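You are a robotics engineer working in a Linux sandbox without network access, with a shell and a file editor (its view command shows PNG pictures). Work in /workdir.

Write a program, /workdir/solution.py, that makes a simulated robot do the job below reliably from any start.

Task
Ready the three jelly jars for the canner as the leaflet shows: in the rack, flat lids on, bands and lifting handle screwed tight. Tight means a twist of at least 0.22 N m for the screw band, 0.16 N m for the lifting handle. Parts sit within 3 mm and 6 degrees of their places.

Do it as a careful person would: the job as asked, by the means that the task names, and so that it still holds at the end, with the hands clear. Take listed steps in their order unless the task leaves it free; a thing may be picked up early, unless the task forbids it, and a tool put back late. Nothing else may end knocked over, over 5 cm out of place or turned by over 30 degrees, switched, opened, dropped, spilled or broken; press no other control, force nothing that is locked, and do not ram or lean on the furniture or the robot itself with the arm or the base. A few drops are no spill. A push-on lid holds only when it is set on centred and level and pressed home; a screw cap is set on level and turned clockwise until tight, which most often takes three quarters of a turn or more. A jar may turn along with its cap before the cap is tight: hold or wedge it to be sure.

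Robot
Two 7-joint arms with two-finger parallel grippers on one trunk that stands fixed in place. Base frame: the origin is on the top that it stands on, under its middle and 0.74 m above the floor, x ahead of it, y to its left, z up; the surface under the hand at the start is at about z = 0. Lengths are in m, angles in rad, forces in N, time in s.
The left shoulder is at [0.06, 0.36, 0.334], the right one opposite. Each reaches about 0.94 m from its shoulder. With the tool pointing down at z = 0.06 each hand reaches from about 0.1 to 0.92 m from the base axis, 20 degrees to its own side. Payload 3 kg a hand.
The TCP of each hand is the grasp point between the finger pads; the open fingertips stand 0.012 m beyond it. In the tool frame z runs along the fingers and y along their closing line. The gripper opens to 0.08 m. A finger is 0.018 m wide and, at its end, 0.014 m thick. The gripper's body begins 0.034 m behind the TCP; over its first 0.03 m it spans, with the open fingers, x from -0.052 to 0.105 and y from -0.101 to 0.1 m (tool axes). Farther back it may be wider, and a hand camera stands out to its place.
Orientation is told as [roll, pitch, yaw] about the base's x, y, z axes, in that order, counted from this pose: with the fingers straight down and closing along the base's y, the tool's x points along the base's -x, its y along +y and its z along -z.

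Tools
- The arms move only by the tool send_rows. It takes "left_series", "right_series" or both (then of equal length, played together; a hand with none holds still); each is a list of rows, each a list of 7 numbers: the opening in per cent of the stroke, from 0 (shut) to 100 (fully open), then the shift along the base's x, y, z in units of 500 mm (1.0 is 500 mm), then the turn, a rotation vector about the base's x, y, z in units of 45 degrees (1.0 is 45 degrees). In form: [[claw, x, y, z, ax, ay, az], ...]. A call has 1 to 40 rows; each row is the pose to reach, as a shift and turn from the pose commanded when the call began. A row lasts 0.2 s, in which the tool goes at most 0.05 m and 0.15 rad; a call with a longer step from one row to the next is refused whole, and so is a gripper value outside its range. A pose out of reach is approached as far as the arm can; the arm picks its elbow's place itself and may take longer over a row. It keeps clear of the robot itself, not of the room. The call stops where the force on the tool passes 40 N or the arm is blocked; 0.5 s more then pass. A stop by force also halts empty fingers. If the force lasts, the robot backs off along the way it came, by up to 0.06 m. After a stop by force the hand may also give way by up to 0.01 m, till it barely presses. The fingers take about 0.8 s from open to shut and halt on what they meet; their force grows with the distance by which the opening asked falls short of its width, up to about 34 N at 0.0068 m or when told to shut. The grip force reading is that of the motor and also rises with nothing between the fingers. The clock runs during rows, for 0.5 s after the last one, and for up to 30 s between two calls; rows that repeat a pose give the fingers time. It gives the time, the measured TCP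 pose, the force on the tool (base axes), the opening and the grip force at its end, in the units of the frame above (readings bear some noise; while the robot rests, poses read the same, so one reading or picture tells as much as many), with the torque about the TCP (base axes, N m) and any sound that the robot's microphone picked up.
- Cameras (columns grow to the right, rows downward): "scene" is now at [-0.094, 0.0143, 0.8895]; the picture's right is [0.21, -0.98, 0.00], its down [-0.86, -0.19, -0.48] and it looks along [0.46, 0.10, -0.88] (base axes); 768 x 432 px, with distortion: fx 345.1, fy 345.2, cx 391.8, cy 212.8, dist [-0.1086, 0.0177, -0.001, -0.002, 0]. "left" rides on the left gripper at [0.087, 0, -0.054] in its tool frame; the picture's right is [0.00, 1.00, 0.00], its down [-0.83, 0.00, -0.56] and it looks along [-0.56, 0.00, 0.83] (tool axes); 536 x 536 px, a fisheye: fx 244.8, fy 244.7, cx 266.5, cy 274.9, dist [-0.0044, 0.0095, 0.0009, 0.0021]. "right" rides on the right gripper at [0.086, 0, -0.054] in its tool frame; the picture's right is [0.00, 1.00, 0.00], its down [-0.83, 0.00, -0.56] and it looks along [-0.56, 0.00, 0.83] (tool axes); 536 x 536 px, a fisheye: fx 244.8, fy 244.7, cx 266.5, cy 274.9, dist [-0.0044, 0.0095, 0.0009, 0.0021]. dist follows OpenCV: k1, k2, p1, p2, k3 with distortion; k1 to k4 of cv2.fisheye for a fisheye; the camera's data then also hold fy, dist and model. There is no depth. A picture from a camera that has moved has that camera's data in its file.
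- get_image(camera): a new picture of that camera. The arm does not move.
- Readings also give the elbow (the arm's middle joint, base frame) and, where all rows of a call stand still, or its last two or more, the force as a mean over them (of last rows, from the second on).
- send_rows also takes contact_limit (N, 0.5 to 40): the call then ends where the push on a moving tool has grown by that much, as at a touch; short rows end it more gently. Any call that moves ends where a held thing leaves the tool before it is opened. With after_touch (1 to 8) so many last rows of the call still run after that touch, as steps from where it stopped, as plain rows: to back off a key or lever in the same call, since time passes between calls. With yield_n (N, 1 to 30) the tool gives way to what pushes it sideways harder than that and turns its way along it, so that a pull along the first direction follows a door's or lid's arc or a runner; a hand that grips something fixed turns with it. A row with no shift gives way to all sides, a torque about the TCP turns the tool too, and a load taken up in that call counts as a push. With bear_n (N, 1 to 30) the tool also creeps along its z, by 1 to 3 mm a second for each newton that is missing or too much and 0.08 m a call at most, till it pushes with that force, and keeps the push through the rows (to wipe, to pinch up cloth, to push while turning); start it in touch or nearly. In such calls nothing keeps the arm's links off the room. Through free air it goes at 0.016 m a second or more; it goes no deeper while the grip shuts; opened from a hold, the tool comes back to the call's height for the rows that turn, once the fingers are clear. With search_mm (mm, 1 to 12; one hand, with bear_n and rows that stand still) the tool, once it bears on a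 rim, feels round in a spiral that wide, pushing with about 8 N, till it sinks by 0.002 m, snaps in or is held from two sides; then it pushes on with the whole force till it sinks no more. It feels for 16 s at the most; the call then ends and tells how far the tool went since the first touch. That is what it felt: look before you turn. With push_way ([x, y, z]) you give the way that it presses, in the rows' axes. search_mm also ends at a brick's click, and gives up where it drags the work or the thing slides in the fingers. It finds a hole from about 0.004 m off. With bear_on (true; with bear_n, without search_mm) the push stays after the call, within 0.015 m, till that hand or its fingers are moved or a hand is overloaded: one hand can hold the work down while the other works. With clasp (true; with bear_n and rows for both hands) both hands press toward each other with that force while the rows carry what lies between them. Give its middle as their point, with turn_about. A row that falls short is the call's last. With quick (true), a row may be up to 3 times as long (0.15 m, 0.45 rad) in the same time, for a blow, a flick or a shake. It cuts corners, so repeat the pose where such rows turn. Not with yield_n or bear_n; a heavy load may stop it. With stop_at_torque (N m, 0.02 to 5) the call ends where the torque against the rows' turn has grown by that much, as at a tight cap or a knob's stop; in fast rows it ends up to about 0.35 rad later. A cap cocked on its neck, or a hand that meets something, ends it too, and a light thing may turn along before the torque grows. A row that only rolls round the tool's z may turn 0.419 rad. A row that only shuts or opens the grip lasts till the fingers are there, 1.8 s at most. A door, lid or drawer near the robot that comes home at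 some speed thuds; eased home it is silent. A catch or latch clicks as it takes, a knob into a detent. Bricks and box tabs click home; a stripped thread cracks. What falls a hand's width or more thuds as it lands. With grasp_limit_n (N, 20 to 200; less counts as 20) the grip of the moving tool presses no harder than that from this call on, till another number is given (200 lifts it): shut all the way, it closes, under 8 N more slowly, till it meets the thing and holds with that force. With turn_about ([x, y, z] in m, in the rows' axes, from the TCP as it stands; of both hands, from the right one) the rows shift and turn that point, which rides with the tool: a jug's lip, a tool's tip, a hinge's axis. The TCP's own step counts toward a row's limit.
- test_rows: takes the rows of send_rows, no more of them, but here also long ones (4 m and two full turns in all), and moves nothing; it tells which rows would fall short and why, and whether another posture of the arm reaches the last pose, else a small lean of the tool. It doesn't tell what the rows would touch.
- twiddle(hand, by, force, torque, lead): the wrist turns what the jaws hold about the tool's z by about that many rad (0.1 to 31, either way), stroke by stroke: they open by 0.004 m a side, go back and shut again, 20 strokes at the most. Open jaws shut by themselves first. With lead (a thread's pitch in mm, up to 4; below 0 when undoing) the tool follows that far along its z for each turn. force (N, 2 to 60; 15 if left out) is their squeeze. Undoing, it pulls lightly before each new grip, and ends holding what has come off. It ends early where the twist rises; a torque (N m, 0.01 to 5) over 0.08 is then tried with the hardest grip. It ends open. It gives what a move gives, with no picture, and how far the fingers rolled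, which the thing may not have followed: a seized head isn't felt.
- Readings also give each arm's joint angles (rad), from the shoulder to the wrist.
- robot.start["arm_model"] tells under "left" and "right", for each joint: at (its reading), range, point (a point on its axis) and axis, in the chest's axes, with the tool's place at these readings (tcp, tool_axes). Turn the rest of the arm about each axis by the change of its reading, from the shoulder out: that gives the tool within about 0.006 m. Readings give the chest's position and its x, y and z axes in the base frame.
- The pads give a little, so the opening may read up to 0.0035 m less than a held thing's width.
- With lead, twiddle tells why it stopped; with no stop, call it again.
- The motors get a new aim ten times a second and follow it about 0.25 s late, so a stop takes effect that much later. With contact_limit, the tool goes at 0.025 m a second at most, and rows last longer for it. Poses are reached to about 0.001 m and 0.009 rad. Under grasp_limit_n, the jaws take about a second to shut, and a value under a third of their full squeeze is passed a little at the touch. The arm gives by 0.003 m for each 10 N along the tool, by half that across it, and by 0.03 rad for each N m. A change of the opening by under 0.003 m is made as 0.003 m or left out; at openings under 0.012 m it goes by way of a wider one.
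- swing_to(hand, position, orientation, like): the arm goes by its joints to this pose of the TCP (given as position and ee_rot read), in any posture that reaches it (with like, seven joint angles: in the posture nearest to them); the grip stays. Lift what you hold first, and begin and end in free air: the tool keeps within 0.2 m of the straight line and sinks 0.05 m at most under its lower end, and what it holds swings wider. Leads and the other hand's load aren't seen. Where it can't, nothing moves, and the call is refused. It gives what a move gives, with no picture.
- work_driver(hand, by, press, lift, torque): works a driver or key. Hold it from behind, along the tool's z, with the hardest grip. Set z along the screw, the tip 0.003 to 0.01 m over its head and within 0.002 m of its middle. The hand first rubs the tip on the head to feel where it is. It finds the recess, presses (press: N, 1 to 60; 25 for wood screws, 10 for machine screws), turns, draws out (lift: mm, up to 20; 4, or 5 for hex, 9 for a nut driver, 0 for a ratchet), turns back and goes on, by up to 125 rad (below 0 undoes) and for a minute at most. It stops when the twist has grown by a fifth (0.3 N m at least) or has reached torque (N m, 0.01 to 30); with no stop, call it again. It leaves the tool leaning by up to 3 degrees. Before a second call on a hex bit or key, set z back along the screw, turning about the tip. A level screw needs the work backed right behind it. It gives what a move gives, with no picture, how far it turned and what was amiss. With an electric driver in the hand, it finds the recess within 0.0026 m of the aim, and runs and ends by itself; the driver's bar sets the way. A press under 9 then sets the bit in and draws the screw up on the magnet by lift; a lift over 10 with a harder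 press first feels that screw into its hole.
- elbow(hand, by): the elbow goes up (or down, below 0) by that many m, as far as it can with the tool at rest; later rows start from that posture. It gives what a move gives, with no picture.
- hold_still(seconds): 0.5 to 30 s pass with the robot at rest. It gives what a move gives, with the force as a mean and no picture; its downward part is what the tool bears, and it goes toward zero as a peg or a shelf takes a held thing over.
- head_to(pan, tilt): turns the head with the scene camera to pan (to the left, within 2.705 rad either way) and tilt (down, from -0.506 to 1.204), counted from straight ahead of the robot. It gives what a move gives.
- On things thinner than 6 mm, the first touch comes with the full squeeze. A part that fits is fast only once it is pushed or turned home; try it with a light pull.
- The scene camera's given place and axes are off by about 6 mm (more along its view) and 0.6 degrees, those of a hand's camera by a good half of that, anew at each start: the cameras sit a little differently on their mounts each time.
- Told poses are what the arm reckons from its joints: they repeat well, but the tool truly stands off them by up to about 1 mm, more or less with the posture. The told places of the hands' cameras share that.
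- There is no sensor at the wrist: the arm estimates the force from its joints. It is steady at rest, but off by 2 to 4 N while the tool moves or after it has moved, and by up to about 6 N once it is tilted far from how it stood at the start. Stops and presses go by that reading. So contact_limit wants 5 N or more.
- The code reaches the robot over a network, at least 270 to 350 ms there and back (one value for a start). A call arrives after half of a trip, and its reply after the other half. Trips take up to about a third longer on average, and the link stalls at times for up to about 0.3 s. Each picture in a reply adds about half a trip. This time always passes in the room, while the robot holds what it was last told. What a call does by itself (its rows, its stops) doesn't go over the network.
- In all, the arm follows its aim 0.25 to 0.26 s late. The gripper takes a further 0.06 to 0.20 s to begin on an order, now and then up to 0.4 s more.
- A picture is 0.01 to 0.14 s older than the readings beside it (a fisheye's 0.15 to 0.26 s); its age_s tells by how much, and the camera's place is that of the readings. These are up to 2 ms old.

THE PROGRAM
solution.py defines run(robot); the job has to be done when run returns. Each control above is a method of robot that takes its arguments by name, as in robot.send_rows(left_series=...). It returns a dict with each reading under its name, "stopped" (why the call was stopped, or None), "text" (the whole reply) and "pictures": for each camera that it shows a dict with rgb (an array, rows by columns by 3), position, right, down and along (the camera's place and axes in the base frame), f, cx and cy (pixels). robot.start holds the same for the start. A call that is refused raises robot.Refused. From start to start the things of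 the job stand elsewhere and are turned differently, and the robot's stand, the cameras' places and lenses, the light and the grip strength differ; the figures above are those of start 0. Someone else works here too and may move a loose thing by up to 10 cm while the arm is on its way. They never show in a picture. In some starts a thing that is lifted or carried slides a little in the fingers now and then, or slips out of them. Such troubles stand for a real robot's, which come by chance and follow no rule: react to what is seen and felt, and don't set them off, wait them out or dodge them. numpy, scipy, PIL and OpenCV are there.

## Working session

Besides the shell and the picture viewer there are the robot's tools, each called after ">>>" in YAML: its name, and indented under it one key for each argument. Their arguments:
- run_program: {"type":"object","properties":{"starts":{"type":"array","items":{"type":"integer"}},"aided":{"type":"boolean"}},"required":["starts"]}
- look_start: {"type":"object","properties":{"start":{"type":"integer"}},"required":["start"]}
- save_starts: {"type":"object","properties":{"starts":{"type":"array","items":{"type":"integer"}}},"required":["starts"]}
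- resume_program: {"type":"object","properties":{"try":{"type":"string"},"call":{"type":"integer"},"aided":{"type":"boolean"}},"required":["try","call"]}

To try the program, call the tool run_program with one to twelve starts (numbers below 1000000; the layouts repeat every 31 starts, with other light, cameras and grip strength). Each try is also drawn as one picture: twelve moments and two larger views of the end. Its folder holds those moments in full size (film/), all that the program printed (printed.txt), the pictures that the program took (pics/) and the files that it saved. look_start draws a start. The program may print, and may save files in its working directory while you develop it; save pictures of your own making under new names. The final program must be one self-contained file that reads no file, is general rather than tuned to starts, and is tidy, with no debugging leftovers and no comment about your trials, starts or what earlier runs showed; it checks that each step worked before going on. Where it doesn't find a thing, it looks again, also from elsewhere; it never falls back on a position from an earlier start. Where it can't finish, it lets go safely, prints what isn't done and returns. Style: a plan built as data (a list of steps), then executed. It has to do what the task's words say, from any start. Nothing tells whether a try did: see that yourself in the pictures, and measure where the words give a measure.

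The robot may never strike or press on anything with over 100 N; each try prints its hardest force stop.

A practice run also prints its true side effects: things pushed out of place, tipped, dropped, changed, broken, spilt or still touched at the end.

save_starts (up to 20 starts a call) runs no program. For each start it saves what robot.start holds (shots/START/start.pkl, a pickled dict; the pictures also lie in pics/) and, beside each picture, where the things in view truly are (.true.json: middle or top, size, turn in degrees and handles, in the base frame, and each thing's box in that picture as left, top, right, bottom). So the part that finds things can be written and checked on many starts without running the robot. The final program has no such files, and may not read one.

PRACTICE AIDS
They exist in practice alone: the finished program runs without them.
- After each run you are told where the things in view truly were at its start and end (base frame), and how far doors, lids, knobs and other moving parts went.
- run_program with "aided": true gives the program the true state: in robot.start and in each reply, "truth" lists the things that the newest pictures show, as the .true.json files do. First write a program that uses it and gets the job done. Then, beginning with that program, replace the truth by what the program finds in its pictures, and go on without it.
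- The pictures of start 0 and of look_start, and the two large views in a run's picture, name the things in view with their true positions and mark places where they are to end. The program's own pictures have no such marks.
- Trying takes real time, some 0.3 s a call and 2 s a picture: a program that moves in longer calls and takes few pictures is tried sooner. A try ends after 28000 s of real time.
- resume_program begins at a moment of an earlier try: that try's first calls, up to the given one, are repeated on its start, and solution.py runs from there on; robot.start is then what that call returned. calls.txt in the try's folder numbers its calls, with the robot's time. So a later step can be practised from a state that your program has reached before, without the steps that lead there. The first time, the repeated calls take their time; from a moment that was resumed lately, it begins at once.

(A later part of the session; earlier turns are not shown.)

```bash
cd /workdir; cat dev/src/50_hand.py dev/src/34_rack.py dev/src/devlog.py
```

```text
# --------------------------------------------------------------------------- one arm at work

Move = namedtuple("Move", "cost hand way q opening grip", defaults=[None])

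ROLL_STEP = 0.2


def lifted(poses, points):
    """Pose(s) raised, if need be, till the given points of the tool frame are at carrying height."""
    short = CARRY_HEIGHT - carry(poses, points)[..., 2].min(-1)
    return shifted(poses, np.maximum(short, 0.0)[..., None] * Z)


def find_path(start, goal, advance):
    """Grows a tree from each end till they meet. advance(a, b) tells how far the straight way is clear."""
    chance, trees = np.random.default_rng(0), ([[start]], [[goal]])
    for tries in range(400):
        spread = 0.25 + tries / 500.0 if tries else 0.0
        target = start + chance.random() * (goal - start) + spread * chance.normal(size=len(start))
        for tree in trees[::(-1) ** tries]:
            branch = min(tree, key=lambda branch: np.linalg.norm(branch[-1] - target))
            target = advance(branch[-1], target)
            tree.append(branch + [target])
        if trees[0][-1][-1] is trees[1][-1][-1]:
            path, ahead = [start], trees[0][-1][1:] + trees[1][-1][-2::-1]
            while ahead:
                last = next((k for k in range(len(ahead) - 1, 0, -1) if advance(path[-1], ahead[k]) is ahead[k]), 0)
                path, ahead = path + [ahead[last]], ahead[last + 1:]
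            return path[1:]
    return None


class Hand:
    """Moves one arm clear of everything known, and keeps its last readings."""

    def __init__(self, robot, side, world):
        self.robot, self.side, self.world = robot, side, world
        self.chain = Chain(robot.start["arm_model"][side], np.array(robot.start["chest position"]))
        self.other = None
        self.opening = STROKE
        self.held, self.held_width = None, 0.0
        self.grip = None
        self.read(robot.start)
        self.rest, self.parked = self.q, False
        self.mount = inverse(self.pose) @ camera_pose(robot.start["pictures"][side])
        self.felt, self.calibrated = None, False
        self.refused = []

    def read(self, reply):
        side = self.side
        axes = Rotation.from_euler("xyz", reply[side + "_ee_rot"]).as_matrix() @ TOOL_DOWN
        self.pose = frame(reply[side + "_position"], axes)
        self.q = np.array(reply[side + "_joint angles"], float)
        self.width, self.squeeze = reply[side + "_grip_width"], reply[side + "_grip_force"]
        self.push = reply[side + "_force"][2]
        self.stopped, self.clock = reply["stopped"], reply["clock"]
        log_reply(side, reply)  # dev

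    def command(self, control, **arguments):
        """Calls the robot, and notices if what the hand held is gone."""
        self.read(control(**arguments))
        self.parked = False
        if self.held and self.width < self.held_width - 0.008:
            name, self.held = self.held.kind.name, None
            raise Trouble(f"the {name} is no longer between the fingers")

    def outline(self):
        """Points of the gripper and of what it holds, in the tool frame."""
        points = hand_points(max(self.width, self.opening))[0]
        return np.vstack([points, carry(self.grip, self.held.kind.points())]) if self.held else points

    # ---- planning

    def surroundings(self, without=()):
        return self.world.solids(without) + swollen(self.other.chain.solids(self.other.rest), 0.015)

    def column(self):
        return swollen(self.chain.column(), 0.028)

    def arm_gap(self, q, solids):
        """The room that the links have, beyond the distance that the robot keeps from itself."""
        balls, radii = self.chain.place(q)[1], self.chain.radii
        others = solids + swollen(self.other.chain.solids(self.other.rest), 0.036)
        return np.minimum(clearance(balls, others, radii), clearance(balls[..., 8:, :], self.column(), radii[8:] + 0.02))

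    def tightness(self, poses, opening, without=(), slack=0.0):
        """A cost for how near the gripper comes to things at each pose; infinite where it may touch them."""
        points, margins = hand_points(opening)
        points, ground = carry(poses, points), self.world.ground()
        low = clearance(points, ground, margins, 0.005) + slack
        cost = np.where(low > 0.0004, 2.0 * (1.0 - ramp(low, 0.0, 0.005)) ** 2, np.inf)
        others = self.surroundings(without)[len(ground):] + self.column()
        near = clearance(points[low > 0.0004], others, margins, 0.015) + slack
        cost[low > 0.0004] += np.where(near > 0.0015, 5.0 * (1.0 - ramp(near, 0.0, 0.015)) ** 2, np.inf)
        return cost

    def rank(self, poses, costs, solids, last=None):
        """The poses in reach, best first, each with its best posture: (cost, pose index, q)."""
        index, q = self.chain.postures(poses, last)
        margin = self.chain.margin(q)
        index, q, margin = index[margin > 0.1], q[margin > 0.1], margin[margin > 0.1]
        cost = (costs[index] + 8.0 * np.maximum(0.4 - margin, 0.0) + 0.5 * np.abs(q[:, 2]) + 0.4 * np.abs(q[:, 4])
                + 2.0 * np.maximum(np.abs(q[:, 2]) - 1.2, 0.0) + 3.0 * np.maximum(np.abs(q[:, 4]) - 1.5, 0.0)
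                + np.abs(q - self.q) @ (0.3, 0.3, 0.3, 0.3, 0.2, 0.2, 0.1))
        for refused in self.refused:
            cost += 20.0 * (np.linalg.norm((q - refused)[:, :6], axis=1) < 0.4)
        best = np.argsort(cost)[:2500]
        index, q, gap = index[best], q[best], self.arm_gap(q[best], solids)
        cost = cost[best] + 30.0 * np.maximum(0.05 - gap, 0.0) + 50.0 * np.maximum(0.11 - self.chain.agility(q), 0.0)
        cost[gap < 0.005] = np.inf
        order = np.argsort(cost)
        first = order[np.sort(np.unique(index[order], return_index=True)[1])]
        return [(cost[k], index[k], q[k]) for k in first if np.isfinite(cost[k])]

    def follow(self, q, poses, solids):
        """The postures in which rows take the tool on through the poses, as far as the arm can go."""
        postures = []
        for pose in poses:
            q = self.chain.follow(q, pose)
            if q is None or self.chain.margin(q) < 0.06 or self.chain.agility(q) < 0.05:
                break
            if self.arm_gap(q[None], solids)[0] < 0.0:
                break
            postures.append(q)
        return postures

    def rolled(self, q, pose, sense, solids):
        """The postures through which the upright tool can turn clockwise (sense 1) or the other way (-1)."""
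        return self.follow(q, spin(Z, -sense * ROLL_STEP * np.arange(1, 28), pose[:3, 3]) @ pose, solids)[:-1]

    def plan(self, goals, costs, way_of, opening, without=()):
        """The best Move that takes the tool along the way to one of the goals and off again, or None."""
        costs = costs + self.tightness(goals, opening, without)
        best = np.argsort(costs)[:300]
        best = best[np.isfinite(costs[best])]
        if not len(best):
            return None
        ways, solids = np.stack(way_of(goals[best]), 1), self.surroundings(without)
        costs = costs[best] + 0.5 * self.tightness(ways, opening, without).max(1)
        for cost, k, q in self.rank(ways[:, 0], costs, solids)[:12]:
            if len(self.follow(q, ways[k], solids)) == len(ways[k]):
                return Move(cost, self, ways[k], q, opening)
        return None

    def spare_room(self, q, solids):
        """For each posture, what is left beyond the margins round the hand, at the links and at the joints."""
        points = carry(self.chain.place(q)[0], self.outline())
        return np.stack([clearance(points, solids) - 0.02, clearance(points, [TRAVEL_FLOOR] + self.column()),
                         clearance(points, TRUNK), self.arm_gap(q, solids) - 0.01, 0.1 * (self.chain.margin(q) - 0.12)], -1)

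    def route(self, goal):
        """Postures that lead from here to the goal, keeping the margins as far as both ends do; None if none do."""
        solids = self.surroundings()
        least = np.minimum(self.spare_room(np.array([self.q, goal]), solids).min(0), 0.0) - 0.003

        def advance(a, b):
            q = np.linspace(a, b, int(np.abs(b - a).max() / 0.06) + 3)
            clear = (self.spare_room(q, solids) > least).all(-1)
            return b if clear.all() else q[int(0.7 * np.argmin(clear))]

        return find_path(self.q, goal, advance)

    # ---- moving

    def swing(self, q, halvings=3):
        """Goes to a posture by the joints. The robot refuses some long swings, above all with a load, but not their parts."""
        pose = self.chain.place(q)[0]
        try:
            self.command(self.robot.swing_to, hand=self.side, position=pose[:3, 3].tolist(), like=q.tolist(),
                         orientation=Rotation.from_matrix(pose[:3, :3] @ TOOL_DOWN).as_euler("xyz").tolist())
        except self.robot.Refused:
            log("REFUSED", halvings, self.q.round(2), q.round(2))  # dev
            if not halvings:
                raise
            for part in ((self.q + q) / 2.0, q):
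                self.swing(part, halvings - 1)
        self.expect(pose, 0.01)

    def travel(self, q):
        """Goes through free air to a posture; tells whether there was a way."""
        route = self.route(q)
        log("route", self.side, self.chain.place(q)[0][:3, 3], q.round(2), route and len(route))  # dev
        try:
            for leg in route or ():
                for via in np.linspace(self.q, leg, int(np.abs(leg - self.q)[:6].max() / 1.4) + 2)[1:]:
                    self.swing(via)
        except self.robot.Refused:
            route = None
            self.leave_column()
        if route is None:
            self.refused.append(q)
        return route is not None

    def leave_column(self):
        """The robot starts no swing close by its own parts, so the hand goes forward from there."""
        points, ahead = self.outline(), shifted(self.pose, 0.03 * X + 0.01 * Z)
        near = clearance(carry(self.pose, points), self.column() + self.other.column()) < 0.02
        if near and clearance(carry(ahead, points), self.world.solids()) > 0.01:
            self.glide(ahead, tolerance=0.03)

    def expect(self, pose, tolerance):
        shift, turn = twist(self.pose, pose)
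        if self.stopped or np.linalg.norm(shift) > tolerance or np.linalg.norm(turn) > 0.06:
            raise Trouble(f"the {self.side} hand did not get where it was sent ({self.stopped or 'it fell short'})")

    def go_to_best(self, poses, costs, gap=0.02):
        """Travels to the best of the poses that is clear and in reach; tells whether there was one."""
        solids = self.surroundings()
        clear = clearance(carry(poses, self.outline()), swollen(solids, gap) + self.column()) > 0.0
        return any(self.travel(q) for _, _, q in self.rank(poses[clear], costs[clear], solids)[:5])

    def send(self, shifts, turns=None, **options):
        """Sends rows, given as shifts and rotation vectors from the pose last commanded."""
        turns = np.zeros_like(shifts) if turns is None else turns
        claw = np.full((len(shifts), 1), 100.0 * self.opening / STROKE)
        rows = np.hstack([claw, shifts / ROW_SHIFT, turns / ROW_TURN])
        self.command(self.robot.send_rows, **{self.side + "_series": rows.tolist()}, **options)

    def glide(self, pose, pace=0.03, tolerance=0.004, **options):
        """Moves the tool straight to a pose, by at most pace metres a row."""
        shift, turn = twist(self.pose, pose)
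        count = min(int(max(np.linalg.norm(shift) / pace, np.linalg.norm(turn) / 0.12)) + 1, 39)
        shares = np.append(np.arange(1, count + 1) / count, 1.0)[:, None]
        self.send(shares * shift, shares * turn, **options)
        self.expect(pose, tolerance)

    def reach(self, pose):
        """Goes slowly into a grasp; a touch just short of it is near enough."""
        try:
            self.glide(pose, 0.005, contact_limit=12.0)
        except Trouble:
            if np.linalg.norm(twist(self.pose, pose)[0]) > 0.003:
                raise
            self.glide(backed(self.pose, 0.002))

    def rise(self, by=0.0):
        """Goes straight up by that much, and in any case to carrying height."""
        self.glide(lifted(shifted(self.pose, by * Z), self.outline()), 0.025, 0.02)

    def roll(self, by, pace, **options):
        """Turns the upright tool clockwise as seen from above, or back if by is below zero; tells how far it went."""
        before, count, sense = self.pose, int(abs(by) / pace) + 1, np.sign(by)
        self.send(np.zeros((count, 3)), np.outer(np.arange(1, count + 1) / count, -by * Z), **options)
        return sense * (np.mod(turn_between(-sense * Z, before[:3, 0], self.pose[:3, 0]) + 0.3, 2.0 * np.pi) - 0.3)

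    def room_to_roll(self, sense):
        return ROLL_STEP * len(self.rolled(self.q, self.pose, sense, self.world.room()))

    def bear(self, force, gap=0.0, **options):
        """Creeps down across a gap till the tool presses with that force."""
        self.send(np.zeros((int(gap / 0.0016) + 5, 3)), bear_n=force, push_way=[0.0, 0.0, -1.0], **options)

    def press(self, force):
        """Sinks or rises till the arm's give makes the tool press down with that force, unless the pads slide."""
        height = self.pose[2, 3]
        for _ in range(2):
            if abs(force - self.push) > 3.0 and self.pose[2, 3] > height - 0.002:
                self.send(np.outer((0.35, 0.65, 0.85, 1.0, 1.0), ARM_GIVE * (self.push - force) * Z))

    def set_fingers(self, opening):
        if opening != self.opening:
            self.opening = opening
            self.send(np.zeros((2, 3)))

    def shut_on(self, kind, tool):
        """Closes the fingers and checks by their opening that they hold the thing."""
        self.set_fingers(0.0)
        if not -0.006 < self.width - kind.width(tool) < 0.003:
            self.set_fingers(min(self.width + 0.014, STROKE))
            raise Trouble(f"the fingers did not close on the {kind.name}")

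    def let_go(self):
        """Opens a little and draws the fingers off."""
        self.held = None
        self.set_fingers(min(self.width + 0.014, STROKE))
        self.glide(backed(self.pose, 0.04), 0.02, 0.02)

    # ---- looking

    def look(self):
        picture = self.robot.get_image(camera=self.side)["pictures"][self.side]
        keep_picture(self, picture)  # dev
        return View(picture, self.pose @ self.mount, self.pose, self.width, self.felt)

    def look_from(self, target, distance, heading, lean=0.0, leeway=0.8):
        """A picture of a point, along about the given heading; none if there is no such place."""
        headings, leans = heading + np.linspace(-leeway, leeway, 9), np.radians([-15.0, 0.0, 15.0, 30.0])
        sight = self.mount[:3, 3] + distance * self.mount[:3, 2]
        poses = frame(target) @ spin(Z, headings)[:, None] @ spin(Y, leans) @ frame(axes=TOOL_DOWN) @ frame(-sight)
        costs = 1.5 * np.abs(headings - heading)[:, None] + 4.0 * np.abs(leans - lean)
        return [self.past_load(self.look())] if self.go_to_best(poses.reshape(-1, 4, 4), costs.ravel()) else []

    def past_load(self, view):
        """The view without the part that a held thing takes up."""
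        if self.held:
            view.cover(carry(self.pose @ self.grip, self.held.kind.points()))
        return view

    def follow_slip(self, view):
        """Notes if the held thing has slid or pivoted between the pads by more than touch can make up for."""
        kind, axes = self.held.kind, self.pose[:3, :3].T

        def between_pads(pose):
            ways = free_motions(pose, axes[1:], axes[1:2])
            ways[2, :3] = np.cross(ways[2, 3:], pose[:3, 3] - self.pose[:3, 3])
            return ways

        guesses = np.array([shifted(spin(Y, np.radians(pitch)) @ self.grip, sag * Z)
                            for pitch in (0.0, -12.0, 12.0, -24.0, 24.0) for sag in (0.0, 0.007)])
        pose, score = best_fit([view], kind, self.pose @ guesses, motions=between_pads)
        slid = inverse(self.pose) @ pose @ inverse(self.grip)
        gross = abs(slid[2, 3]) > 0.006 or tilt_of(slid) > np.radians(13.0)
        log("     grip", kind.name, describe(self.grip), "slid", describe(slid @ frame(axes=TOOL_DOWN)), "%.2f -> %.2f" % (agreement([view], kind, self.pose @ self.grip), score))  # dev
        check(kind.name + " by touch", self.pose @ self.grip, self.pose)  # dev
        if gross and score > max(agreement([view], kind, self.pose @ self.grip) + 0.25, kind.least_fit):
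            self.grip = shifted(slid, -slid[1, 3] * Y) @ self.grip
            check(kind.name + " after SLIP", self.pose @ self.grip, self.pose)  # dev

    def park(self):
        """Waits out at its own side, with the hand high."""
        if not self.parked:
            out = np.sign(self.chain.shoulder[1])
            spots = grid((0.36, 0.44), out * np.array([0.56, 0.48, 0.4, 0.32, 0.24]), (0.34,))
            poses = frame(spots, TOOL_DOWN)[:, None] @ spin(Z, np.radians([-90.0, 0.0, 90.0]))
            self.go_to_best(poses.reshape(-1, 4, 4), np.repeat(-12.0 * np.abs(spots[:, 1]), 3), gap=0.04)
            self.rest, self.parked = self.q, True


# --------------------------------------------------------------------------- finding the rack

CUPS = ring(CUP_SPREAD, RACK_FLOOR, 3)
HOLES = CUPS[:, None] + carry(spin(Z, np.pi / 2.0), np.vstack([np.zeros(3), ring(HOLE_SPREAD, 0.0, 6)]))


class Rack:
    """The disc with three cups round a stud; its frame lies on the table, with x toward the first cup."""

    contrast = staticmethod(step_of((1.0, -1.5, 0.6), 0.12))

    def outline(self, eye):
        return circle_edge(RACK_RADIUS, 0.002, count=120)

    def solids(self, pose):
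        return [Solid(pose, (RACK_RADIUS - 0.001, 0.001)), Solid(pose, (0.008, CUP_RIM))] + [
            Solid(pose @ frame(cup * (1.0, 1.0, 0.0)), (0.031, CUP_RIM)) for cup in CUPS]


RACK = Rack()


def spot_rack(views, low=(0.1, -0.55), high=(0.65, 0.55)):
    """The middle of the disc that has felt round it and none on it, with how well it stands out."""
    step = 0.003
    points = sheet(low, high, RACK_FLOOR, step)
    felt = seen(views, "felt", points)
    metal = seen(views, "grey", points) + seen(views, "jelly", points)
    score = (ring_mean(metal - felt, 0.0, RACK_RADIUS - 0.003, step)
             + ring_mean(felt - metal, RACK_RADIUS + 0.003, RACK_RADIUS + 0.02, step)) / 2.0
    return peaks(score, points, 1, 0.0)[0] * (1.0, 1.0, 0.0), score.max()


def find_holes(view, middle, cups=(0, 1, 2), yaws=np.radians(np.arange(-60.0, 60.0, 3.0)), reach=0.03):
    """The rack's rough pose by the holes in the given cups, which holes were found, and their pixels."""
    step, half = 0.0005, 0.082 + reach
    points = sheet(middle - half, middle + half, RACK_FLOOR, step)
    light, shown = view.read("light", points)
    dark = np.clip(blur(light, 0.004 / step) - blur(light, 0.0016 / step), -0.3, 0.3) * shown
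    index = lambda spots: tuple(np.moveaxis(np.round((spots[..., :2] - points[0, 0, :2]) / step).astype(int), -1, 0))
    shifts = lambda most, by: grid(*[np.arange(-most, most + 1e-9, by)] * 2, (0.0,))
    poses = (frame(middle + shifts(reach, 0.002))[:, None] @ spin(Z, yaws)).reshape(-1, 4, 4)
    loose = cv2.dilate(dark, np.ones((7, 7), np.uint8))
    pose = poses[np.argmax(loose[index(carry(poses, HOLES[list(cups)].reshape(-1, 3)))].sum(1))]
    found, spots = [], []
    for holes in HOLES[list(cups)]:
        tries = carry(pose, holes) + shifts(0.005, step)[:, None]
        for hole, row, column in zip(holes, *index(tries[np.argmax(dark[index(tries)].sum(1))])):
            patch = np.s_[row - 7:row + 8, column - 7:column + 8]
            top = np.unravel_index(np.argmax(dark[patch]), (15, 15))
            sight = view.eye - points[row, column]
            at_rim = points[row, column] + sight * (CUP_RIM - RACK_FLOOR) / sight[2] - carry(pose, holes)[0]
            whole = shown[patch].min() > 0.5 and np.hypot(*at_rim[:2]) < 0.026
            if whole and dark[patch].max() > 0.05 and 2 < min(top) and max(top) < 12:
                weight = np.maximum(dark[patch] - 0.6 * dark[patch].max(), 0.0)
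                found.append(hole)
                spots.append(np.tensordot(weight, points[patch], 2) / weight.sum())
    return pose, np.reshape(found, (-1, 3)), view.project(np.reshape(spots, (-1, 3)))


def fit_holes(views, rack, cups):
    """The rack's pose made exact by the holes that show in the given cups."""
    middle, yaw = rack[:3, 3], turn_between(Z, X, rack[:3, 0])
    sightings = [(view, *find_holes(view, middle, cups, yaw + np.radians(np.arange(-6.0, 7.0, 1.5)), 0.004)[1:])
                 for view in views]

    def misses(x):
        return np.concatenate([(x - (*middle[:2], yaw)) / (0.004, 0.004, 0.2)] + [
            (view.project(carry(level_pose(*x), holes)) - pixels).ravel() for view, holes, pixels in sightings])

    best = least_squares(misses, (*middle[:2], yaw), loss="soft_l1", f_scale=0.7, x_scale=0.01).x
    log("     holes", [len(s[1]) for s in sightings], (best - (*middle[:2], yaw)) * (1000, 1000, 57.3), "rms", np.sqrt(np.mean(misses(best) ** 2)))  # dev
    return level_pose(*best)


def calibrate(views, mount, middle):
    """The camera's true place on the tool and the rack's pose, from several views of the empty rack."""
    sightings = [(view, *find_holes(view, middle)) for view in views]
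    sightings = [sighting for sighting in sightings if len(sighting[2]) >= 12]
    if len(sightings) < 2:
        return None
    first = sightings[0][1]
    yaw = np.arctan2(first[1, 0], first[0, 0])

    def misses(x):
        out = [x[:3] / 0.01, x[3:6] / 0.01]
        for view, pose, holes, pixels in sightings:
            thirds = np.round(turn_between(Z, first[:3, 0], pose[:3, 0]) / (2.0 * np.pi / 3.0))
            view.pose = view.tool @ mount @ nudge(x[:6])
            out.append((view.project(carry(level_pose(*x[6:8], x[8] + thirds * 2.0 * np.pi / 3.0), holes)) - pixels).ravel())
        return np.concatenate(out)

    fit = least_squares(misses, [0, 0, 0, 0, 0, 0, *first[:2, 3], yaw], loss="soft_l1", f_scale=0.5, x_scale=0.01)
    log("calibrate", fit.x, "rms", np.sqrt(np.mean(misses(fit.x)[6:] ** 2)), [len(s[2]) for s in sightings])  # dev
    if np.median(np.abs(misses(fit.x))) > 1.0:
        return None
    return mount @ nudge(fit.x[:6]), level_pose(*fit.x[6:])


import time, pickle, os
np.set_printoptions(precision=4, suppress=True, linewidth=220)
_LOG = []; _T = {'truth': None, 'n': 0, 'clock': 0.0}
def log(*a):
    if not _LOG: _LOG.append(open('log.txt', 'w', buffering=1) if '/runs/' in os.getcwd() else open('/tmp/log.txt', 'w', buffering=1))
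    print(*[np.round(x, 4 if np.abs(x).max() < 1 else 1) if isinstance(x, (np.ndarray, np.floating)) and np.size(x) and np.size(x) != 7 else x for x in a], file=_LOG[0])
def log_reply(side, r):
    extra = [l[:260] for l in r["text"].split("\n") if not l.startswith(("left", "right", "chest", "head", "clock"))] if _T['n'] else ''
    log("  #%d" % _T['n'], side[0], r["clock"], r[side + "_position"], r[side + "_ee_rot"], "F", r[side + "_force"], "Tz", r[side + "_ft_torque"][2], "w", r[side + "_grip_width"], r[side + "_grip_force"], "q", np.round(r[side + "_joint angles"], 2).tolist(), extra or "")
def describe(g):
    a = g[:3, 2]
    return "(%.1f %.1f %.1f p%.1f r%.1f)" % (*(1000 * g[:3, 3]), np.degrees(np.arctan2(a[0], -a[2])), np.degrees(np.arcsin(a[1])))
def nearest(name, p):
    T = [t for t in _T['truth'] or [] if t['name'].endswith(name.split()[0]) and 'centre' in t]
    return min(T, key=lambda t: np.linalg.norm(np.array(t['centre']) - p)) if T else None
def check(name, pose, tool=None):
    t = nearest(name, pose[:3, 3])
    if t:
        e = 1000 * (pose[:3, 3] - t['centre']) * ((1, 1, 0) if name == 'rack' else 1)
        if tool is not None: e = e @ tool[:3, :3]
        log("       ERR", name, np.round(e, 1), "tilt %.1f true %s" % (np.degrees(tilt_of(pose)), t['tilt']), t['centre'], t['yaw'])
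def check_turn(hand, turned):
    p = hand.pose[:3, 3]
    log("     turned %.2f" % turned, [(n, t['centre'], t['yaw'], t['tilt']) for n in (('band', 'jar', 'rack') if p[2] < 0.1 else ('handle', 'rack')) for t in [nearest(n, p)] if t])
def keep_picture(hand, picture):
    with open('views.pkl' if '/runs/' in os.getcwd() else '/tmp/views.pkl', 'ab') as f:
        pickle.dump(dict(n=_T['n'], side=hand.side, tool=hand.pose, mount=hand.mount, width=hand.width, felt=hand.felt, truth=_T['truth'],
                         held=hand.held and hand.held.kind.name, grip=hand.grip, pic={k: v for k, v in picture.items() if k != 'rgb'}), f)
    log("  #%d picture" % _T['n'], hand.side)
class Spy:
    def __init__(s, robot): s.robot, s.start, s.Refused = robot, robot.start, robot.Refused; _T['truth'] = robot.start.get('truth')
    def __getattr__(s, name):
        def call(**k):
            r = getattr(s.robot, name)(**k); _T['n'] += 1
            if r.get('clock', 0) > 1700 or _T['n'] > 1500: raise SystemExit('budget')
            if r.get('truth'): _T['truth'] = r['truth']
            return r
        return call
```

```bash
cd /workdir; for s in 33 34 35 36 38 40 41 45 49 60; do echo "== $s"; awk '/STEP lifting handle onto/{f=1} f' runs/029_start$s/log.txt | grep -a "PLAN\|over its place\|high\|TROUBLE\|ERR rack\|placed?\|by touch\| grip handle\|STEP" | cut -c1-170 | head -${N:-34}; done
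```

```text
== 33
STEP lifting handle onto the stud
PLAN handle [0.3173 0.4174 0.0232] tilt 86 3
     grip handle (46.0 0.0 18.6 p-68.0 r0.0) slid (0.6 -0.5 -2.4 p8.0 r0.0) 0.35 -> 0.54
       ERR handle by touch [-0.4 -0.6  0.7] tilt 0.1 true 2 [0.359, 0.201, 0.145] -45.0
       ERR rack [-0.2 -0.1 -0. ] tilt 0.0 true 0 [0.358, 0.203, 0.013] -91.0
       ERR handle over its place [-1.1  0.   0.5] tilt 0.1 true 2 [0.359, 0.203, 0.094] -45.0
     high 0.0067
     grip handle (46.0 0.0 18.6 p-68.0 r0.0) slid (0.6 -0.4 -2.6 p4.2 r-0.0) 0.35 -> 0.54
       ERR handle by touch [-0.9 -0.7  0.6] tilt 0.1 true 1 [0.359, 0.203, 0.144] -46.0
       ERR rack [-0.2  0.2 -0. ] tilt 0.0 true 0 [0.358, 0.203, 0.013] -91.0
       ERR handle over its place [-0.6 -0.3  0.1] tilt 0.4 true 2 [0.356, 0.2, 0.094] -46.0
     high 0.0102
     grip handle (46.0 0.0 18.6 p-68.0 r0.0) slid (1.0 -0.7 -2.4 p5.6 r-0.0) 0.36 -> 0.60
       ERR handle by touch [-0.6 -0.5  0.7] tilt 0.1 true 1 [0.359, 0.204, 0.145] -46.0
       ERR rack [ 0.2  0.1 -0. ] tilt 0.0 true 0 [0.358, 0.203, 0.013] -91.0
       ERR handle over its place [-0.9 -0.5 -0.1] tilt 0.4 true 2 [0.361, 0.208, 0.094] -46.0
     high 0.0098
     grip handle (46.0 0.0 18.6 p-68.0 r0.0) slid (0.1 0.3 -1.9 p-6.0 r0.0) 0.33 -> 0.50
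       ERR handle by touch [-0.5  0.1  1. ] tilt 0.1 true 1 [0.359, 0.204, 0.145] -46.0
       ERR rack [-0.2 -0.3 -0. ] tilt 0.0 true 0 [0.358, 0.203, 0.013] -91.0
       ERR handle over its place [-0.6 -1.  -0.2] tilt 0.4 true 2 [0.354, 0.196, 0.094] -46.0
     high -0.0034
     placed? handle off [ 0.1 -1.6] moved [4.3 6.1] score 0.53 tipped 0.53 tilt 1.0
STEP lifting handle tight
     placed? handle off [ -7.7 -13.2] moved [ -7.8 -11.6] score 0.45 tipped 0.54 tilt 3.8
TROUBLE the handle does not sit in its place 
       ERR rack [ 1.3 -0.1 -0. ] tilt 0.0 true 0 [0.358, 0.203, 0.013] -91.0
     placed? handle off [ 1.6 -1.3] moved [1.4 0.4] score 0.38 tipped 0.45 tilt 1.4
STEP lifting handle tight
     placed? handle off [-8.6 -0. ] moved [-10.2   1.3] score 0.39 tipped 0.43 tilt 1.5
TROUBLE the fingers did not close on the handle 
       ERR rack [ 0.9  0.4 -0. ] tilt 0.0 true 0 [0.358, 0.203, 0.013] -91.0
     placed? handle off [-6.7 -1.5] moved [ 1.9 -1.5] score 0.32 tipped 0.31 tilt 1.4
STEP lifting handle onto the stud
== 34
STEP lifting handle onto the stud
PLAN handle [0.3976 0.4295 0.0189] tilt 84 3
     grip handle (42.1 0.0 32.2 p-60.0 r0.0) slid (-0.2 -0.4 -3.1 p-6.1 r0.0) 0.42 -> 0.48
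       ERR handle by touch [-1.2  1.   0.9] tilt 0.3 true 2 [0.355, 0.199, 0.145] -136.0
       ERR rack [-0.2 -0.2 -0. ] tilt 0.0 true 0 [0.354, 0.2, 0.013] -94.0
     grip handle (42.1 0.0 32.2 p-60.0 r0.0) slid (1.3 1.0 -2.3 p6.8 r0.0) 0.36 -> 0.65
       ERR handle by touch [-0.5  0.3  0.4] tilt 0.3 true 2 [0.354, 0.2, 0.145] -46.0
       ERR handle over its place [-0.1 -0.9 -0.1] tilt 0.4 true 2 [0.354, 0.201, 0.094] -46.0
     high 0.0048
     placed? handle off [1.9 0.8] moved [1.4 0.8] score 0.44 tipped 0.60 tilt 4.7
STEP lifting handle tight
     placed? handle off [ 0.261  -0.6809] moved [-1.7 -1.5] score 0.63 tipped 0.71 tilt 1.6
     placed? handle off [ 1.2 -0.4] moved [0.9069 0.3054] score 0.58 tipped 0.70 tilt 2.0
       ERR rack [ 1.1 -0.7 -0. ] tilt 0.0 true 0 [0.358, 0.206, 0.013] -93.0
     placed? handle off [-0.5716 -0.1622] moved [-1.7  0.2] score 0.50 tipped 0.51 tilt 0.4
== 35
STEP lifting handle onto the stud
PLAN handle [0.5104 0.4434 0.0199] tilt 79 3
PLAN handle [0.5104 0.4434 0.0199] tilt 79 None
     grip handle (0.3 49.0 20.4 p45.0 r-90.0) slid (-0.0 -1.0 -0.4 p-1.6 r-0.0) 0.72 -> 0.75
       ERR handle by touch [ 0.2  0.8 -1.9] tilt 85.0 true 84 [0.371, 0.625, 0.097] 90.0
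STEP lifting handle onto the stud
PLAN handle [0.3693 0.625  0.0144] tilt 85 3
     grip handle (31.5 0.0 38.1 p-40.0 r0.0) slid (-0.0 -0.7 2.5 p0.8 r-0.0) 0.60 -> 0.56
       ERR handle by touch [ 1.5 -0.2 -4. ] tilt 0.1 true 1 [0.35, 0.203, 0.143] -60.0
       ERR rack [-1.6 -0.5 -0. ] tilt 0.0 true 0 [0.359, 0.198, 0.013] -91.0
       ERR handle over its place [3.8 1.5 1.9] tilt 0.2 true 1 [0.354, 0.196, 0.092] -60.0
     high 0.0121
     grip handle (31.5 0.0 38.1 p-40.0 r0.0) slid (0.0 -0.4 2.5 p-0.1 r0.0) 0.60 -> 0.63
       ERR handle by touch [ 1.6  0.6 -3.7] tilt 0.3 true 1 [0.354, 0.196, 0.143] -60.0
       ERR rack [-2.7 -0.8 -0. ] tilt 0.0 true 0 [0.359, 0.198, 0.013] -91.0
       ERR handle over its place [3.6 2.2 2.4] tilt 0.1 true 1 [0.349, 0.193, 0.092] -60.0
     high 0.0065
     grip handle (31.5 0.0 38.1 p-40.0 r0.0) slid (0.4 -0.7 2.7 p-1.7 r0.0) 0.62 -> 0.57
       ERR handle by touch [ 2.2 -0.  -4.8] tilt 0.2 true 1 [0.352, 0.195, 0.143] -60.0
       ERR rack [-2.3 -0.5 -0. ] tilt 0.0 true 0 [0.359, 0.198, 0.013] -91.0
       ERR handle over its place [2.8 2.  2. ] tilt 0.2 true 1 [0.357, 0.197, 0.092] -60.0
     high 0.0058
     grip handle (31.5 0.0 38.1 p-40.0 r0.0) slid (0.4 -0.6 2.5 p-1.2 r0.0) 0.64 -> 0.58
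       ERR handle by touch [ 1.4  0.6 -4.2] tilt 0.2 true 2 [0.353, 0.196, 0.143] -60.0
       ERR rack [-2. -1. -0.] tilt 0.0 true 0 [0.359, 0.198, 0.013] -91.0
       ERR handle over its place [3.4 1.6 2.5] tilt 0.3 true 2 [0.346, 0.191, 0.092] -60.0
     high 0.0055
     grip handle (31.5 0.0 38.1 p-40.0 r0.0) slid (0.4 -0.5 2.4 p-0.5 r-0.0) 0.64 -> 0.60
       ERR handle by touch [ 1.3  0.1 -3.5] tilt 0.2 true 2 [0.354, 0.196, 0.143] -60.0
       ERR rack [-2.4 -0.6 -0. ] tilt 0.0 true 0 [0.359, 0.198, 0.013] -91.0
       ERR handle over its place [3.  1.5 1.8] tilt 0.3 true 2 [0.361, 0.2, 0.092] -60.0
     high 0.0123
TROUBLE the handle does not go down into its place 
     grip handle (31.5 0.0 38.1 p-40.0 r0.0) slid (0.4 2.1 2.9 p8.9 r-0.0) 0.61 -> 0.65
== 36
STEP lifting handle onto the stud
PLAN handle [0.4568 0.0688 0.0157] tilt 80 3
     grip handle (28.9 0.0 47.9 p-36.0 r0.0) slid (1.2 1.3 -2.8 p-1.2 r-0.0) 0.31 -> 0.61
       ERR handle by touch [-1.6 -0.4  2.4] tilt 0.3 true 1 [0.357, -0.066, 0.146] -61.0
       ERR rack [ 3.8 -0.1 -0. ] tilt 0.0 true 0 [0.356, -0.065, 0.013] -90.0
       ERR handle over its place [-2.7 -1.8 -0.2] tilt 0.3 true 1 [0.363, -0.063, 0.095] -61.0
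     high 0.0093
     grip handle (28.9 0.0 47.9 p-36.0 r0.0) slid (0.8 1.3 -2.4 p-4.7 r-0.0) 0.28 -> 0.59
       ERR handle by touch [-2.9  0.1  2.1] tilt 0.3 true 1 [0.363, -0.064, 0.145] -61.0
       ERR rack [ 3.9 -0.3 -0. ] tilt 0.0 true 0 [0.356, -0.065, 0.013] -90.0
       ERR handle over its place [-2.8 -1.7 -0.7] tilt 0.3 true 1 [0.359, -0.065, 0.095] -61.0
     high 0.0007
     placed? handle off [-4.4 -1.6] moved [ 0.2388 -0.3338] score 0.67 tipped 0.70 tilt 1.3
STEP lifting handle tight
     placed? handle off [-4.5  0.2] moved [-0.1  1.8] score 0.58 tipped 0.73 tilt 9.9
TROUBLE the handle does not sit in its place 
       ERR rack [-0.3 -0.9 -0. ] tilt 0.0 true 0 [0.356, -0.065, 0.013] -90.0
     placed? handle off [-0.3048  0.6553] moved [4.  2.5] score 0.69 tipped 0.69 tilt 0.5
STEP lifting handle tight
     placed? handle off [-0.0172  0.5048] moved [ 0.2876 -0.1505] score 0.72 tipped 0.72 tilt 0.3
     placed? handle off [ 1.2 -0.3] moved [ 1.3 -0.8] score 0.76 tipped 0.79 tilt 0.9
       ERR rack [ 0.  -1.3 -0. ] tilt 0.0 true 0 [0.357, -0.062, 0.013] -93.0
     placed? handle off [-0.6614  0.6771] moved [-1.9  1.1] score 0.65 tipped 0.66 tilt 0.7
== 38
STEP lifting handle onto the stud
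PLAN handle [0.5038 0.2512 0.0128] tilt 85 3
     grip handle (46.6 0.0 23.4 p-72.0 r0.0) slid (-0.0 0.8 -1.5 p-13.0 r0.0) 0.33 -> 0.49
       ERR handle by touch [0.6 0.9 1.8] tilt 0.1 true 1 [0.357, -0.014, 0.146] -110.0
       ERR rack [-1.5 -0.1 -0. ] tilt 0.0 true 0 [0.355, -0.012, 0.013] -90.0
     grip handle (46.6 0.0 23.4 p-72.0 r0.0) slid (0.1 0.4 -2.9 p-8.0 r-0.0) 0.31 -> 0.51
       ERR handle by touch [0.4 1.2 1.9] tilt 0.2 true 2 [0.355, -0.013, 0.146] -109.0
       ERR handle over its place [-1.5  1.1 -1.6] tilt 0.1 true 2 [0.355, -0.013, 0.096] -109.0
     high 0.0086
     grip handle (46.6 0.0 23.4 p-72.0 r0.0) slid (0.1 0.5 -2.1 p-8.5 r-0.0) 0.33 -> 0.55
       ERR handle by touch [1.  0.9 2.2] tilt 0.2 true 1 [0.355, -0.013, 0.147] -109.0
       ERR rack [-1.5 -0.1 -0. ] tilt 0.0 true 0 [0.355, -0.012, 0.013] -90.0
     grip handle (46.6 0.0 23.4 p-72.0 r0.0) slid (0.9 0.7 -1.5 p-10.3 r0.0) 0.34 -> 0.55
       ERR handle by touch [0.4 0.5 2.4] tilt 0.0 true 2 [0.355, -0.014, 0.146] -109.0
       ERR handle over its place [-2.   0.7 -0.7] tilt 0.1 true 2 [0.353, -0.009, 0.095] -109.0
     high -0.0011
     placed? handle off [-2.1  3.5] moved [-0.5104 -0.4282] score 0.55 tipped 0.62 tilt 3.7
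STEP lifting handle tight
     placed? handle off [-0.6  2.1] moved [ 1.5 -1.4] score 0.51 tipped 0.62 tilt 2.4
     placed? handle off [-1.   3.3] moved [-0.3  1.2] score 0.65 tipped 0.71 tilt 1.3
       ERR rack [ 0.1  0.1 -0. ] tilt 0.0 true 0 [0.353, -0.011, 0.013] -88.0
     placed? handle off [-0.3314  0.7352] moved [ 0.9 -2.5] score 0.70 tipped 0.71 tilt 0.9
== 40
STEP lifting handle onto the stud
PLAN handle [0.4545 0.0794 0.0162] tilt 94 3
PLAN handle [0.4545 0.0794 0.0162] tilt 94 None
     grip handle (0.4 -49.0 20.1 p45.0 r90.0) slid (0.0 0.7 -1.0 p-7.6 r-0.0) 0.37 -> 0.60
       ERR handle by touch [-2.5 -1.4 -0.5] tilt 85.2 true 83 [0.512, -0.382, 0.099] 153.0
STEP lifting handle onto the stud
PLAN handle [ 0.5092 -0.3786  0.0132] tilt 85 3
     grip handle (25.8 0.0 46.9 p-32.0 r0.0) slid (2.1 -0.7 0.2 p2.1 r0.0) 0.44 -> 0.71
       ERR handle by touch [ 2.3  0.4 -2.1] tilt 0.2 true 1 [0.302, -0.065, 0.144] 151.0
       ERR rack [ 1.7  0.9 -0. ] tilt 0.0 true 0 [0.304, -0.063, 0.013] -91.0
       ERR handle over its place [2.6 1.2 0.8] tilt 0.0 true 1 [0.304, -0.064, 0.093] 151.0
     high 0.0014
     placed? handle off [-2.6 -3.1] moved [-3.4 -2.4] score 0.63 tipped 0.73 tilt 4.2
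STEP lifting handle tight
     placed? handle off [-0.3 -1.2] moved [2.3 1.9] score 0.57 tipped 0.65 tilt 1.6
     placed? handle off [-0.3 -1.7] moved [-0.0164 -0.5813] score 0.60 tipped 0.63 tilt 0.8
       ERR rack [ 0.1 -0.8 -0. ] tilt 0.0 true 0 [0.305, -0.064, 0.013] -91.0
     placed? handle off [0.3 1.2] moved [0.7 2.9] score 0.64 tipped 0.67 tilt 0.7
== 41
STEP lifting handle onto the stud
PLAN handle [0.4154 0.4363 0.0198] tilt 92 3
     grip handle (31.7 0.0 37.3 p-40.0 r0.0) slid (-0.5 2.2 0.8 p-6.0 r-0.0) 0.26 -> 0.59
       ERR handle by touch [ 0.3 -0.5 -0.2] tilt 0.2 true 1 [0.356, 0.202, 0.145] -61.0
       ERR rack [ 0.8 -2.1 -0. ] tilt 0.0 true 0 [0.357, 0.2, 0.013] -89.0
       ERR handle over its place [ 0.4  1.4 -0.1] tilt 0.2 true 1 [0.357, 0.197, 0.094] -61.0
     high 0.0103
     grip handle (31.7 0.0 37.3 p-40.0 r0.0) slid (0.1 2.1 0.2 p-2.3 r0.0) 0.30 -> 0.59
       ERR handle by touch [ 0.9 -1.5 -1. ] tilt 0.2 true 1 [0.357, 0.196, 0.145] -61.0
       ERR rack [ 0.5 -1.8 -0. ] tilt 0.0 true 0 [0.357, 0.2, 0.013] -89.0
       ERR handle over its place [0.4 1.7 0.6] tilt 0.6 true 2 [0.353, 0.194, 0.093] -61.0
     high 0.0104
     grip handle (31.7 0.0 37.3 p-40.0 r0.0) slid (0.0 2.0 0.3 p-4.8 r0.0) 0.31 -> 0.60
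       ERR handle by touch [ 1.1 -0.8 -0.5] tilt 0.2 true 1 [0.357, 0.197, 0.145] -61.0
       ERR rack [ 0.6 -1.9 -0. ] tilt 0.0 true 0 [0.357, 0.2, 0.013] -89.0
       ERR handle over its place [0.8 1.5 0.2] tilt 0.2 true 1 [0.361, 0.199, 0.094] -61.0
     high 0.0104
     grip handle (31.7 0.0 37.3 p-40.0 r0.0) slid (-0.5 1.9 0.5 p-3.6 r-0.0) 0.27 -> 0.56
       ERR handle by touch [ 1.  -1.4 -0.5] tilt 0.2 true 1 [0.357, 0.197, 0.145] -61.0
       ERR rack [ 0.6 -2.  -0. ] tilt 0.0 true 0 [0.357, 0.2, 0.013] -89.0
       ERR handle over its place [ 0.4  1.2 -0. ] tilt 0.3 true 1 [0.35, 0.193, 0.094] -61.0
     high 0.0077
     grip handle (31.7 0.0 37.3 p-40.0 r0.0) slid (-0.3 2.1 0.5 p-4.4 r-0.0) 0.30 -> 0.57
       ERR handle by touch [ 1.2 -1.3 -0.6] tilt 0.2 true 1 [0.357, 0.196, 0.145] -61.0
       ERR rack [ 0.7 -1.9 -0. ] tilt 0.0 true 0 [0.357, 0.2, 0.013] -89.0
       ERR handle over its place [0.2 1.2 0.3] tilt 0.2 true 1 [0.365, 0.202, 0.094] -61.0
     high 0.0065
TROUBLE the handle does not go down into its place 
     grip handle (31.7 0.0 37.3 p-40.0 r0.0) slid (0.7 -0.6 -0.5 p10.4 r-0.0) 0.50 -> 0.60
       ERR handle by touch [ 0.7 -0.6 -0.6] tilt 85.0 true 85 [0.37, 0.549, 0.098] 119.0
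STEP lifting handle onto the stud
PLAN handle [0.3694 0.5478 0.0193] tilt 85 3
     grip handle (25.6 0.0 41.0 p-32.0 r0.0) slid (0.5 0.1 3.4 p-4.9 r-0.0) 0.56 -> 0.67
       ERR handle by touch [ 1.3  0.2 -4.3] tilt 0.4 true 1 [0.354, 0.2, 0.142] -120.0
== 45
STEP lifting handle onto the stud
PLAN handle [0.3536 0.4432 0.0189] tilt 90 3
     grip handle (33.7 0.0 35.7 p-44.0 r0.0) slid (0.9 -0.5 -1.6 p-0.3 r-0.0) 0.58 -> 0.58
       ERR handle by touch [ 0.9 -1.1 -0.8] tilt 0.1 true 1 [0.354, 0.194, 0.145] -45.0
       ERR rack [-2. -2. -0.] tilt 0.0 true 0 [0.356, 0.197, 0.013] -91.0
       ERR handle over its place [ 0.5  1.6 -0. ] tilt 0.2 true 1 [0.354, 0.194, 0.094] -45.0
     high 0.0003
     placed? handle off [-0.3 -1.1] moved [-0.4 -1.3] score 0.53 tipped 0.68 tilt 2.2
STEP lifting handle tight
     placed? handle off [-0.5485 -0.1473] moved [-0.2037  0.9998] score 0.59 tipped 0.64 tilt 2.2
     placed? handle off [-0.9 -1.3] moved [-0.3 -1.2] score 0.57 tipped 0.70 tilt 3.1
       ERR rack [-0.   0.5 -0. ] tilt 0.0 true 0 [0.354, 0.2, 0.013] -91.0
     placed? handle off [-0.7475 -0.652 ] moved [0.1295 0.634 ] score 0.60 tipped 0.59 tilt 0.6
== 49
STEP lifting handle onto the stud
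PLAN handle [0.4988 0.1297 0.0144] tilt 82 3
PLAN handle [0.4988 0.1297 0.0144] tilt 82 None
     grip handle (-0.3 49.0 20.2 p45.0 r-90.0) slid (0.3 -0.1 -2.5 p-1.1 r0.0) 0.24 -> 0.77
       ERR handle by touch [-0.1  1.4 -0.5] tilt 85.1 true 85 [0.511, 0.367, 0.098] 63.0
STEP lifting handle onto the stud
PLAN handle [0.5105 0.3682 0.0125] tilt 85 3
     grip handle (42.7 0.0 24.1 p-60.0 r0.0) slid (-0.4 -0.6 2.6 p-8.0 r-0.0) 0.31 -> 0.54
       ERR handle by touch [ 1.6  0.3 -3. ] tilt 0.1 true 1 [0.351, -0.014, 0.145] -117.0
       ERR rack [-0.2 -0.2 -0. ] tilt 0.0 true 0 [0.355, -0.013, 0.013] -91.0
     grip handle (42.7 0.0 24.1 p-60.0 r0.0) slid (0.0 0.1 -0.3 p-11.6 r-0.0) 0.33 -> 0.51
       ERR handle by touch [ 1.5  1.  -2.7] tilt 0.1 true 1 [0.354, -0.01, 0.145] -117.0
       ERR handle over its place [ 1.1 -2.4  0.4] tilt 0.1 true 1 [0.354, -0.011, 0.094] -117.0
     high 0.0107
     grip handle (42.7 0.0 24.1 p-60.0 r0.0) slid (-0.4 -0.6 3.0 p-6.7 r0.0) 0.36 -> 0.54
       ERR handle by touch [ 1.2 -0.  -3.1] tilt 0.1 true 1 [0.353, -0.01, 0.144] -117.0
       ERR rack [-0.5 -0.9 -0. ] tilt 0.0 true 0 [0.355, -0.013, 0.013] -91.0
     grip handle (42.7 0.0 24.1 p-60.0 r0.0) slid (-0.5 -0.5 1.3 p-6.4 r0.0) 0.34 -> 0.54
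       ERR handle by touch [ 0.6  0.3 -2.4] tilt 0.0 true 1 [0.354, -0.011, 0.144] -117.0
       ERR handle over its place [ 0.9 -2.   0.1] tilt 0.1 true 1 [0.351, -0.008, 0.094] -117.0
     high 0.0106
     grip handle (42.7 0.0 24.1 p-60.0 r0.0) slid (0.0 0.0 0.2 p-11.1 r-0.0) 0.38 -> 0.53
       ERR handle by touch [ 0.7  0.7 -3. ] tilt 0.1 true 1 [0.354, -0.011, 0.144] -117.0
       ERR rack [-0.7 -0.9 -0. ] tilt 0.0 true 0 [0.355, -0.013, 0.013] -91.0
     grip handle (42.7 0.0 24.1 p-60.0 r0.0) slid (0.0 0.4 -0.2 p-13.4 r0.0) 0.37 -> 0.52
       ERR handle by touch [ 0.3  0.7 -3.1] tilt 0.0 true 0 [0.353, -0.011, 0.144] -117.0
       ERR handle over its place [ 0.8 -2.7  0.1] tilt 0.0 true 1 [0.356, -0.015, 0.094] -117.0
     high 0.0094
     grip handle (42.7 0.0 24.1 p-60.0 r0.0) slid (0.0 -0.1 0.7 p-8.3 r0.0) 0.35 -> 0.57
       ERR handle by touch [ 0.5  0.3 -3. ] tilt 0.0 true 0 [0.353, -0.011, 0.144] -117.0
       ERR rack [-0.9 -0.4 -0. ] tilt 0.0 true 0 [0.355, -0.013, 0.013] -91.0
     grip handle (42.7 0.0 24.1 p-60.0 r0.0) slid (0.0 0.4 0.1 p-12.9 r0.0) 0.38 -> 0.55
       ERR handle by touch [ 0.6  0.9 -3. ] tilt 0.1 true 1 [0.353, -0.01, 0.144] -117.0
       ERR handle over its place [ 1.2 -2.7  1.1] tilt 0.1 true 1 [0.349, -0.003, 0.093] -117.0
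== 60
STEP lifting handle onto the stud
PLAN handle [0.4933 0.0804 0.072 ] tilt 0 3
TROUBLE the handle is no longer between the fingers 
       ERR rack [-0.7  1.1 -0. ] tilt 0.0 true 0 [0.354, -0.11, 0.013] -90.0
STEP lifting handle onto the stud
PLAN handle [0.4926 0.082  0.072 ] tilt 0 3
     grip handle (0.3 0.0 49.3 p0.0 r0.0) slid (0.0 0.5 -0.3 p0.4 r-0.0) 0.51 -> 0.61
       ERR handle by touch [ 0.8 -0.4 -0.2] tilt 0.3 true 1 [0.354, -0.11, 0.145] -134.0
       ERR rack [-0.2  1.6 -0. ] tilt 0.0 true 0 [0.354, -0.11, 0.013] -90.0
       ERR handle over its place [ 0.2  0.7 -0.2] tilt 0.2 true 1 [0.354, -0.109, 0.094] -134.0
     high 0.0003
     placed? handle off [ 0.5 -1.3] moved [ 0.7 -1.6] score 0.66 tipped 0.74 tilt 2.3
STEP lifting handle tight
     placed? handle off [-0.2 -1.1] moved [-0.6191  0.1852] score 0.64 tipped 0.70 tilt 1.0
     placed? handle off [-0.4788 -0.5093] moved [-0.3171  0.5727] score 0.63 tipped 0.69 tilt 2.0
       ERR rack [-0.7 -0.7 -0. ] tilt 0.0 true 0 [0.356, -0.112, 0.013] -93.0
     placed? handle off [-1.4  1.6] moved [-0.9  2.1] score 0.69 tipped 0.74 tilt 0.9
```

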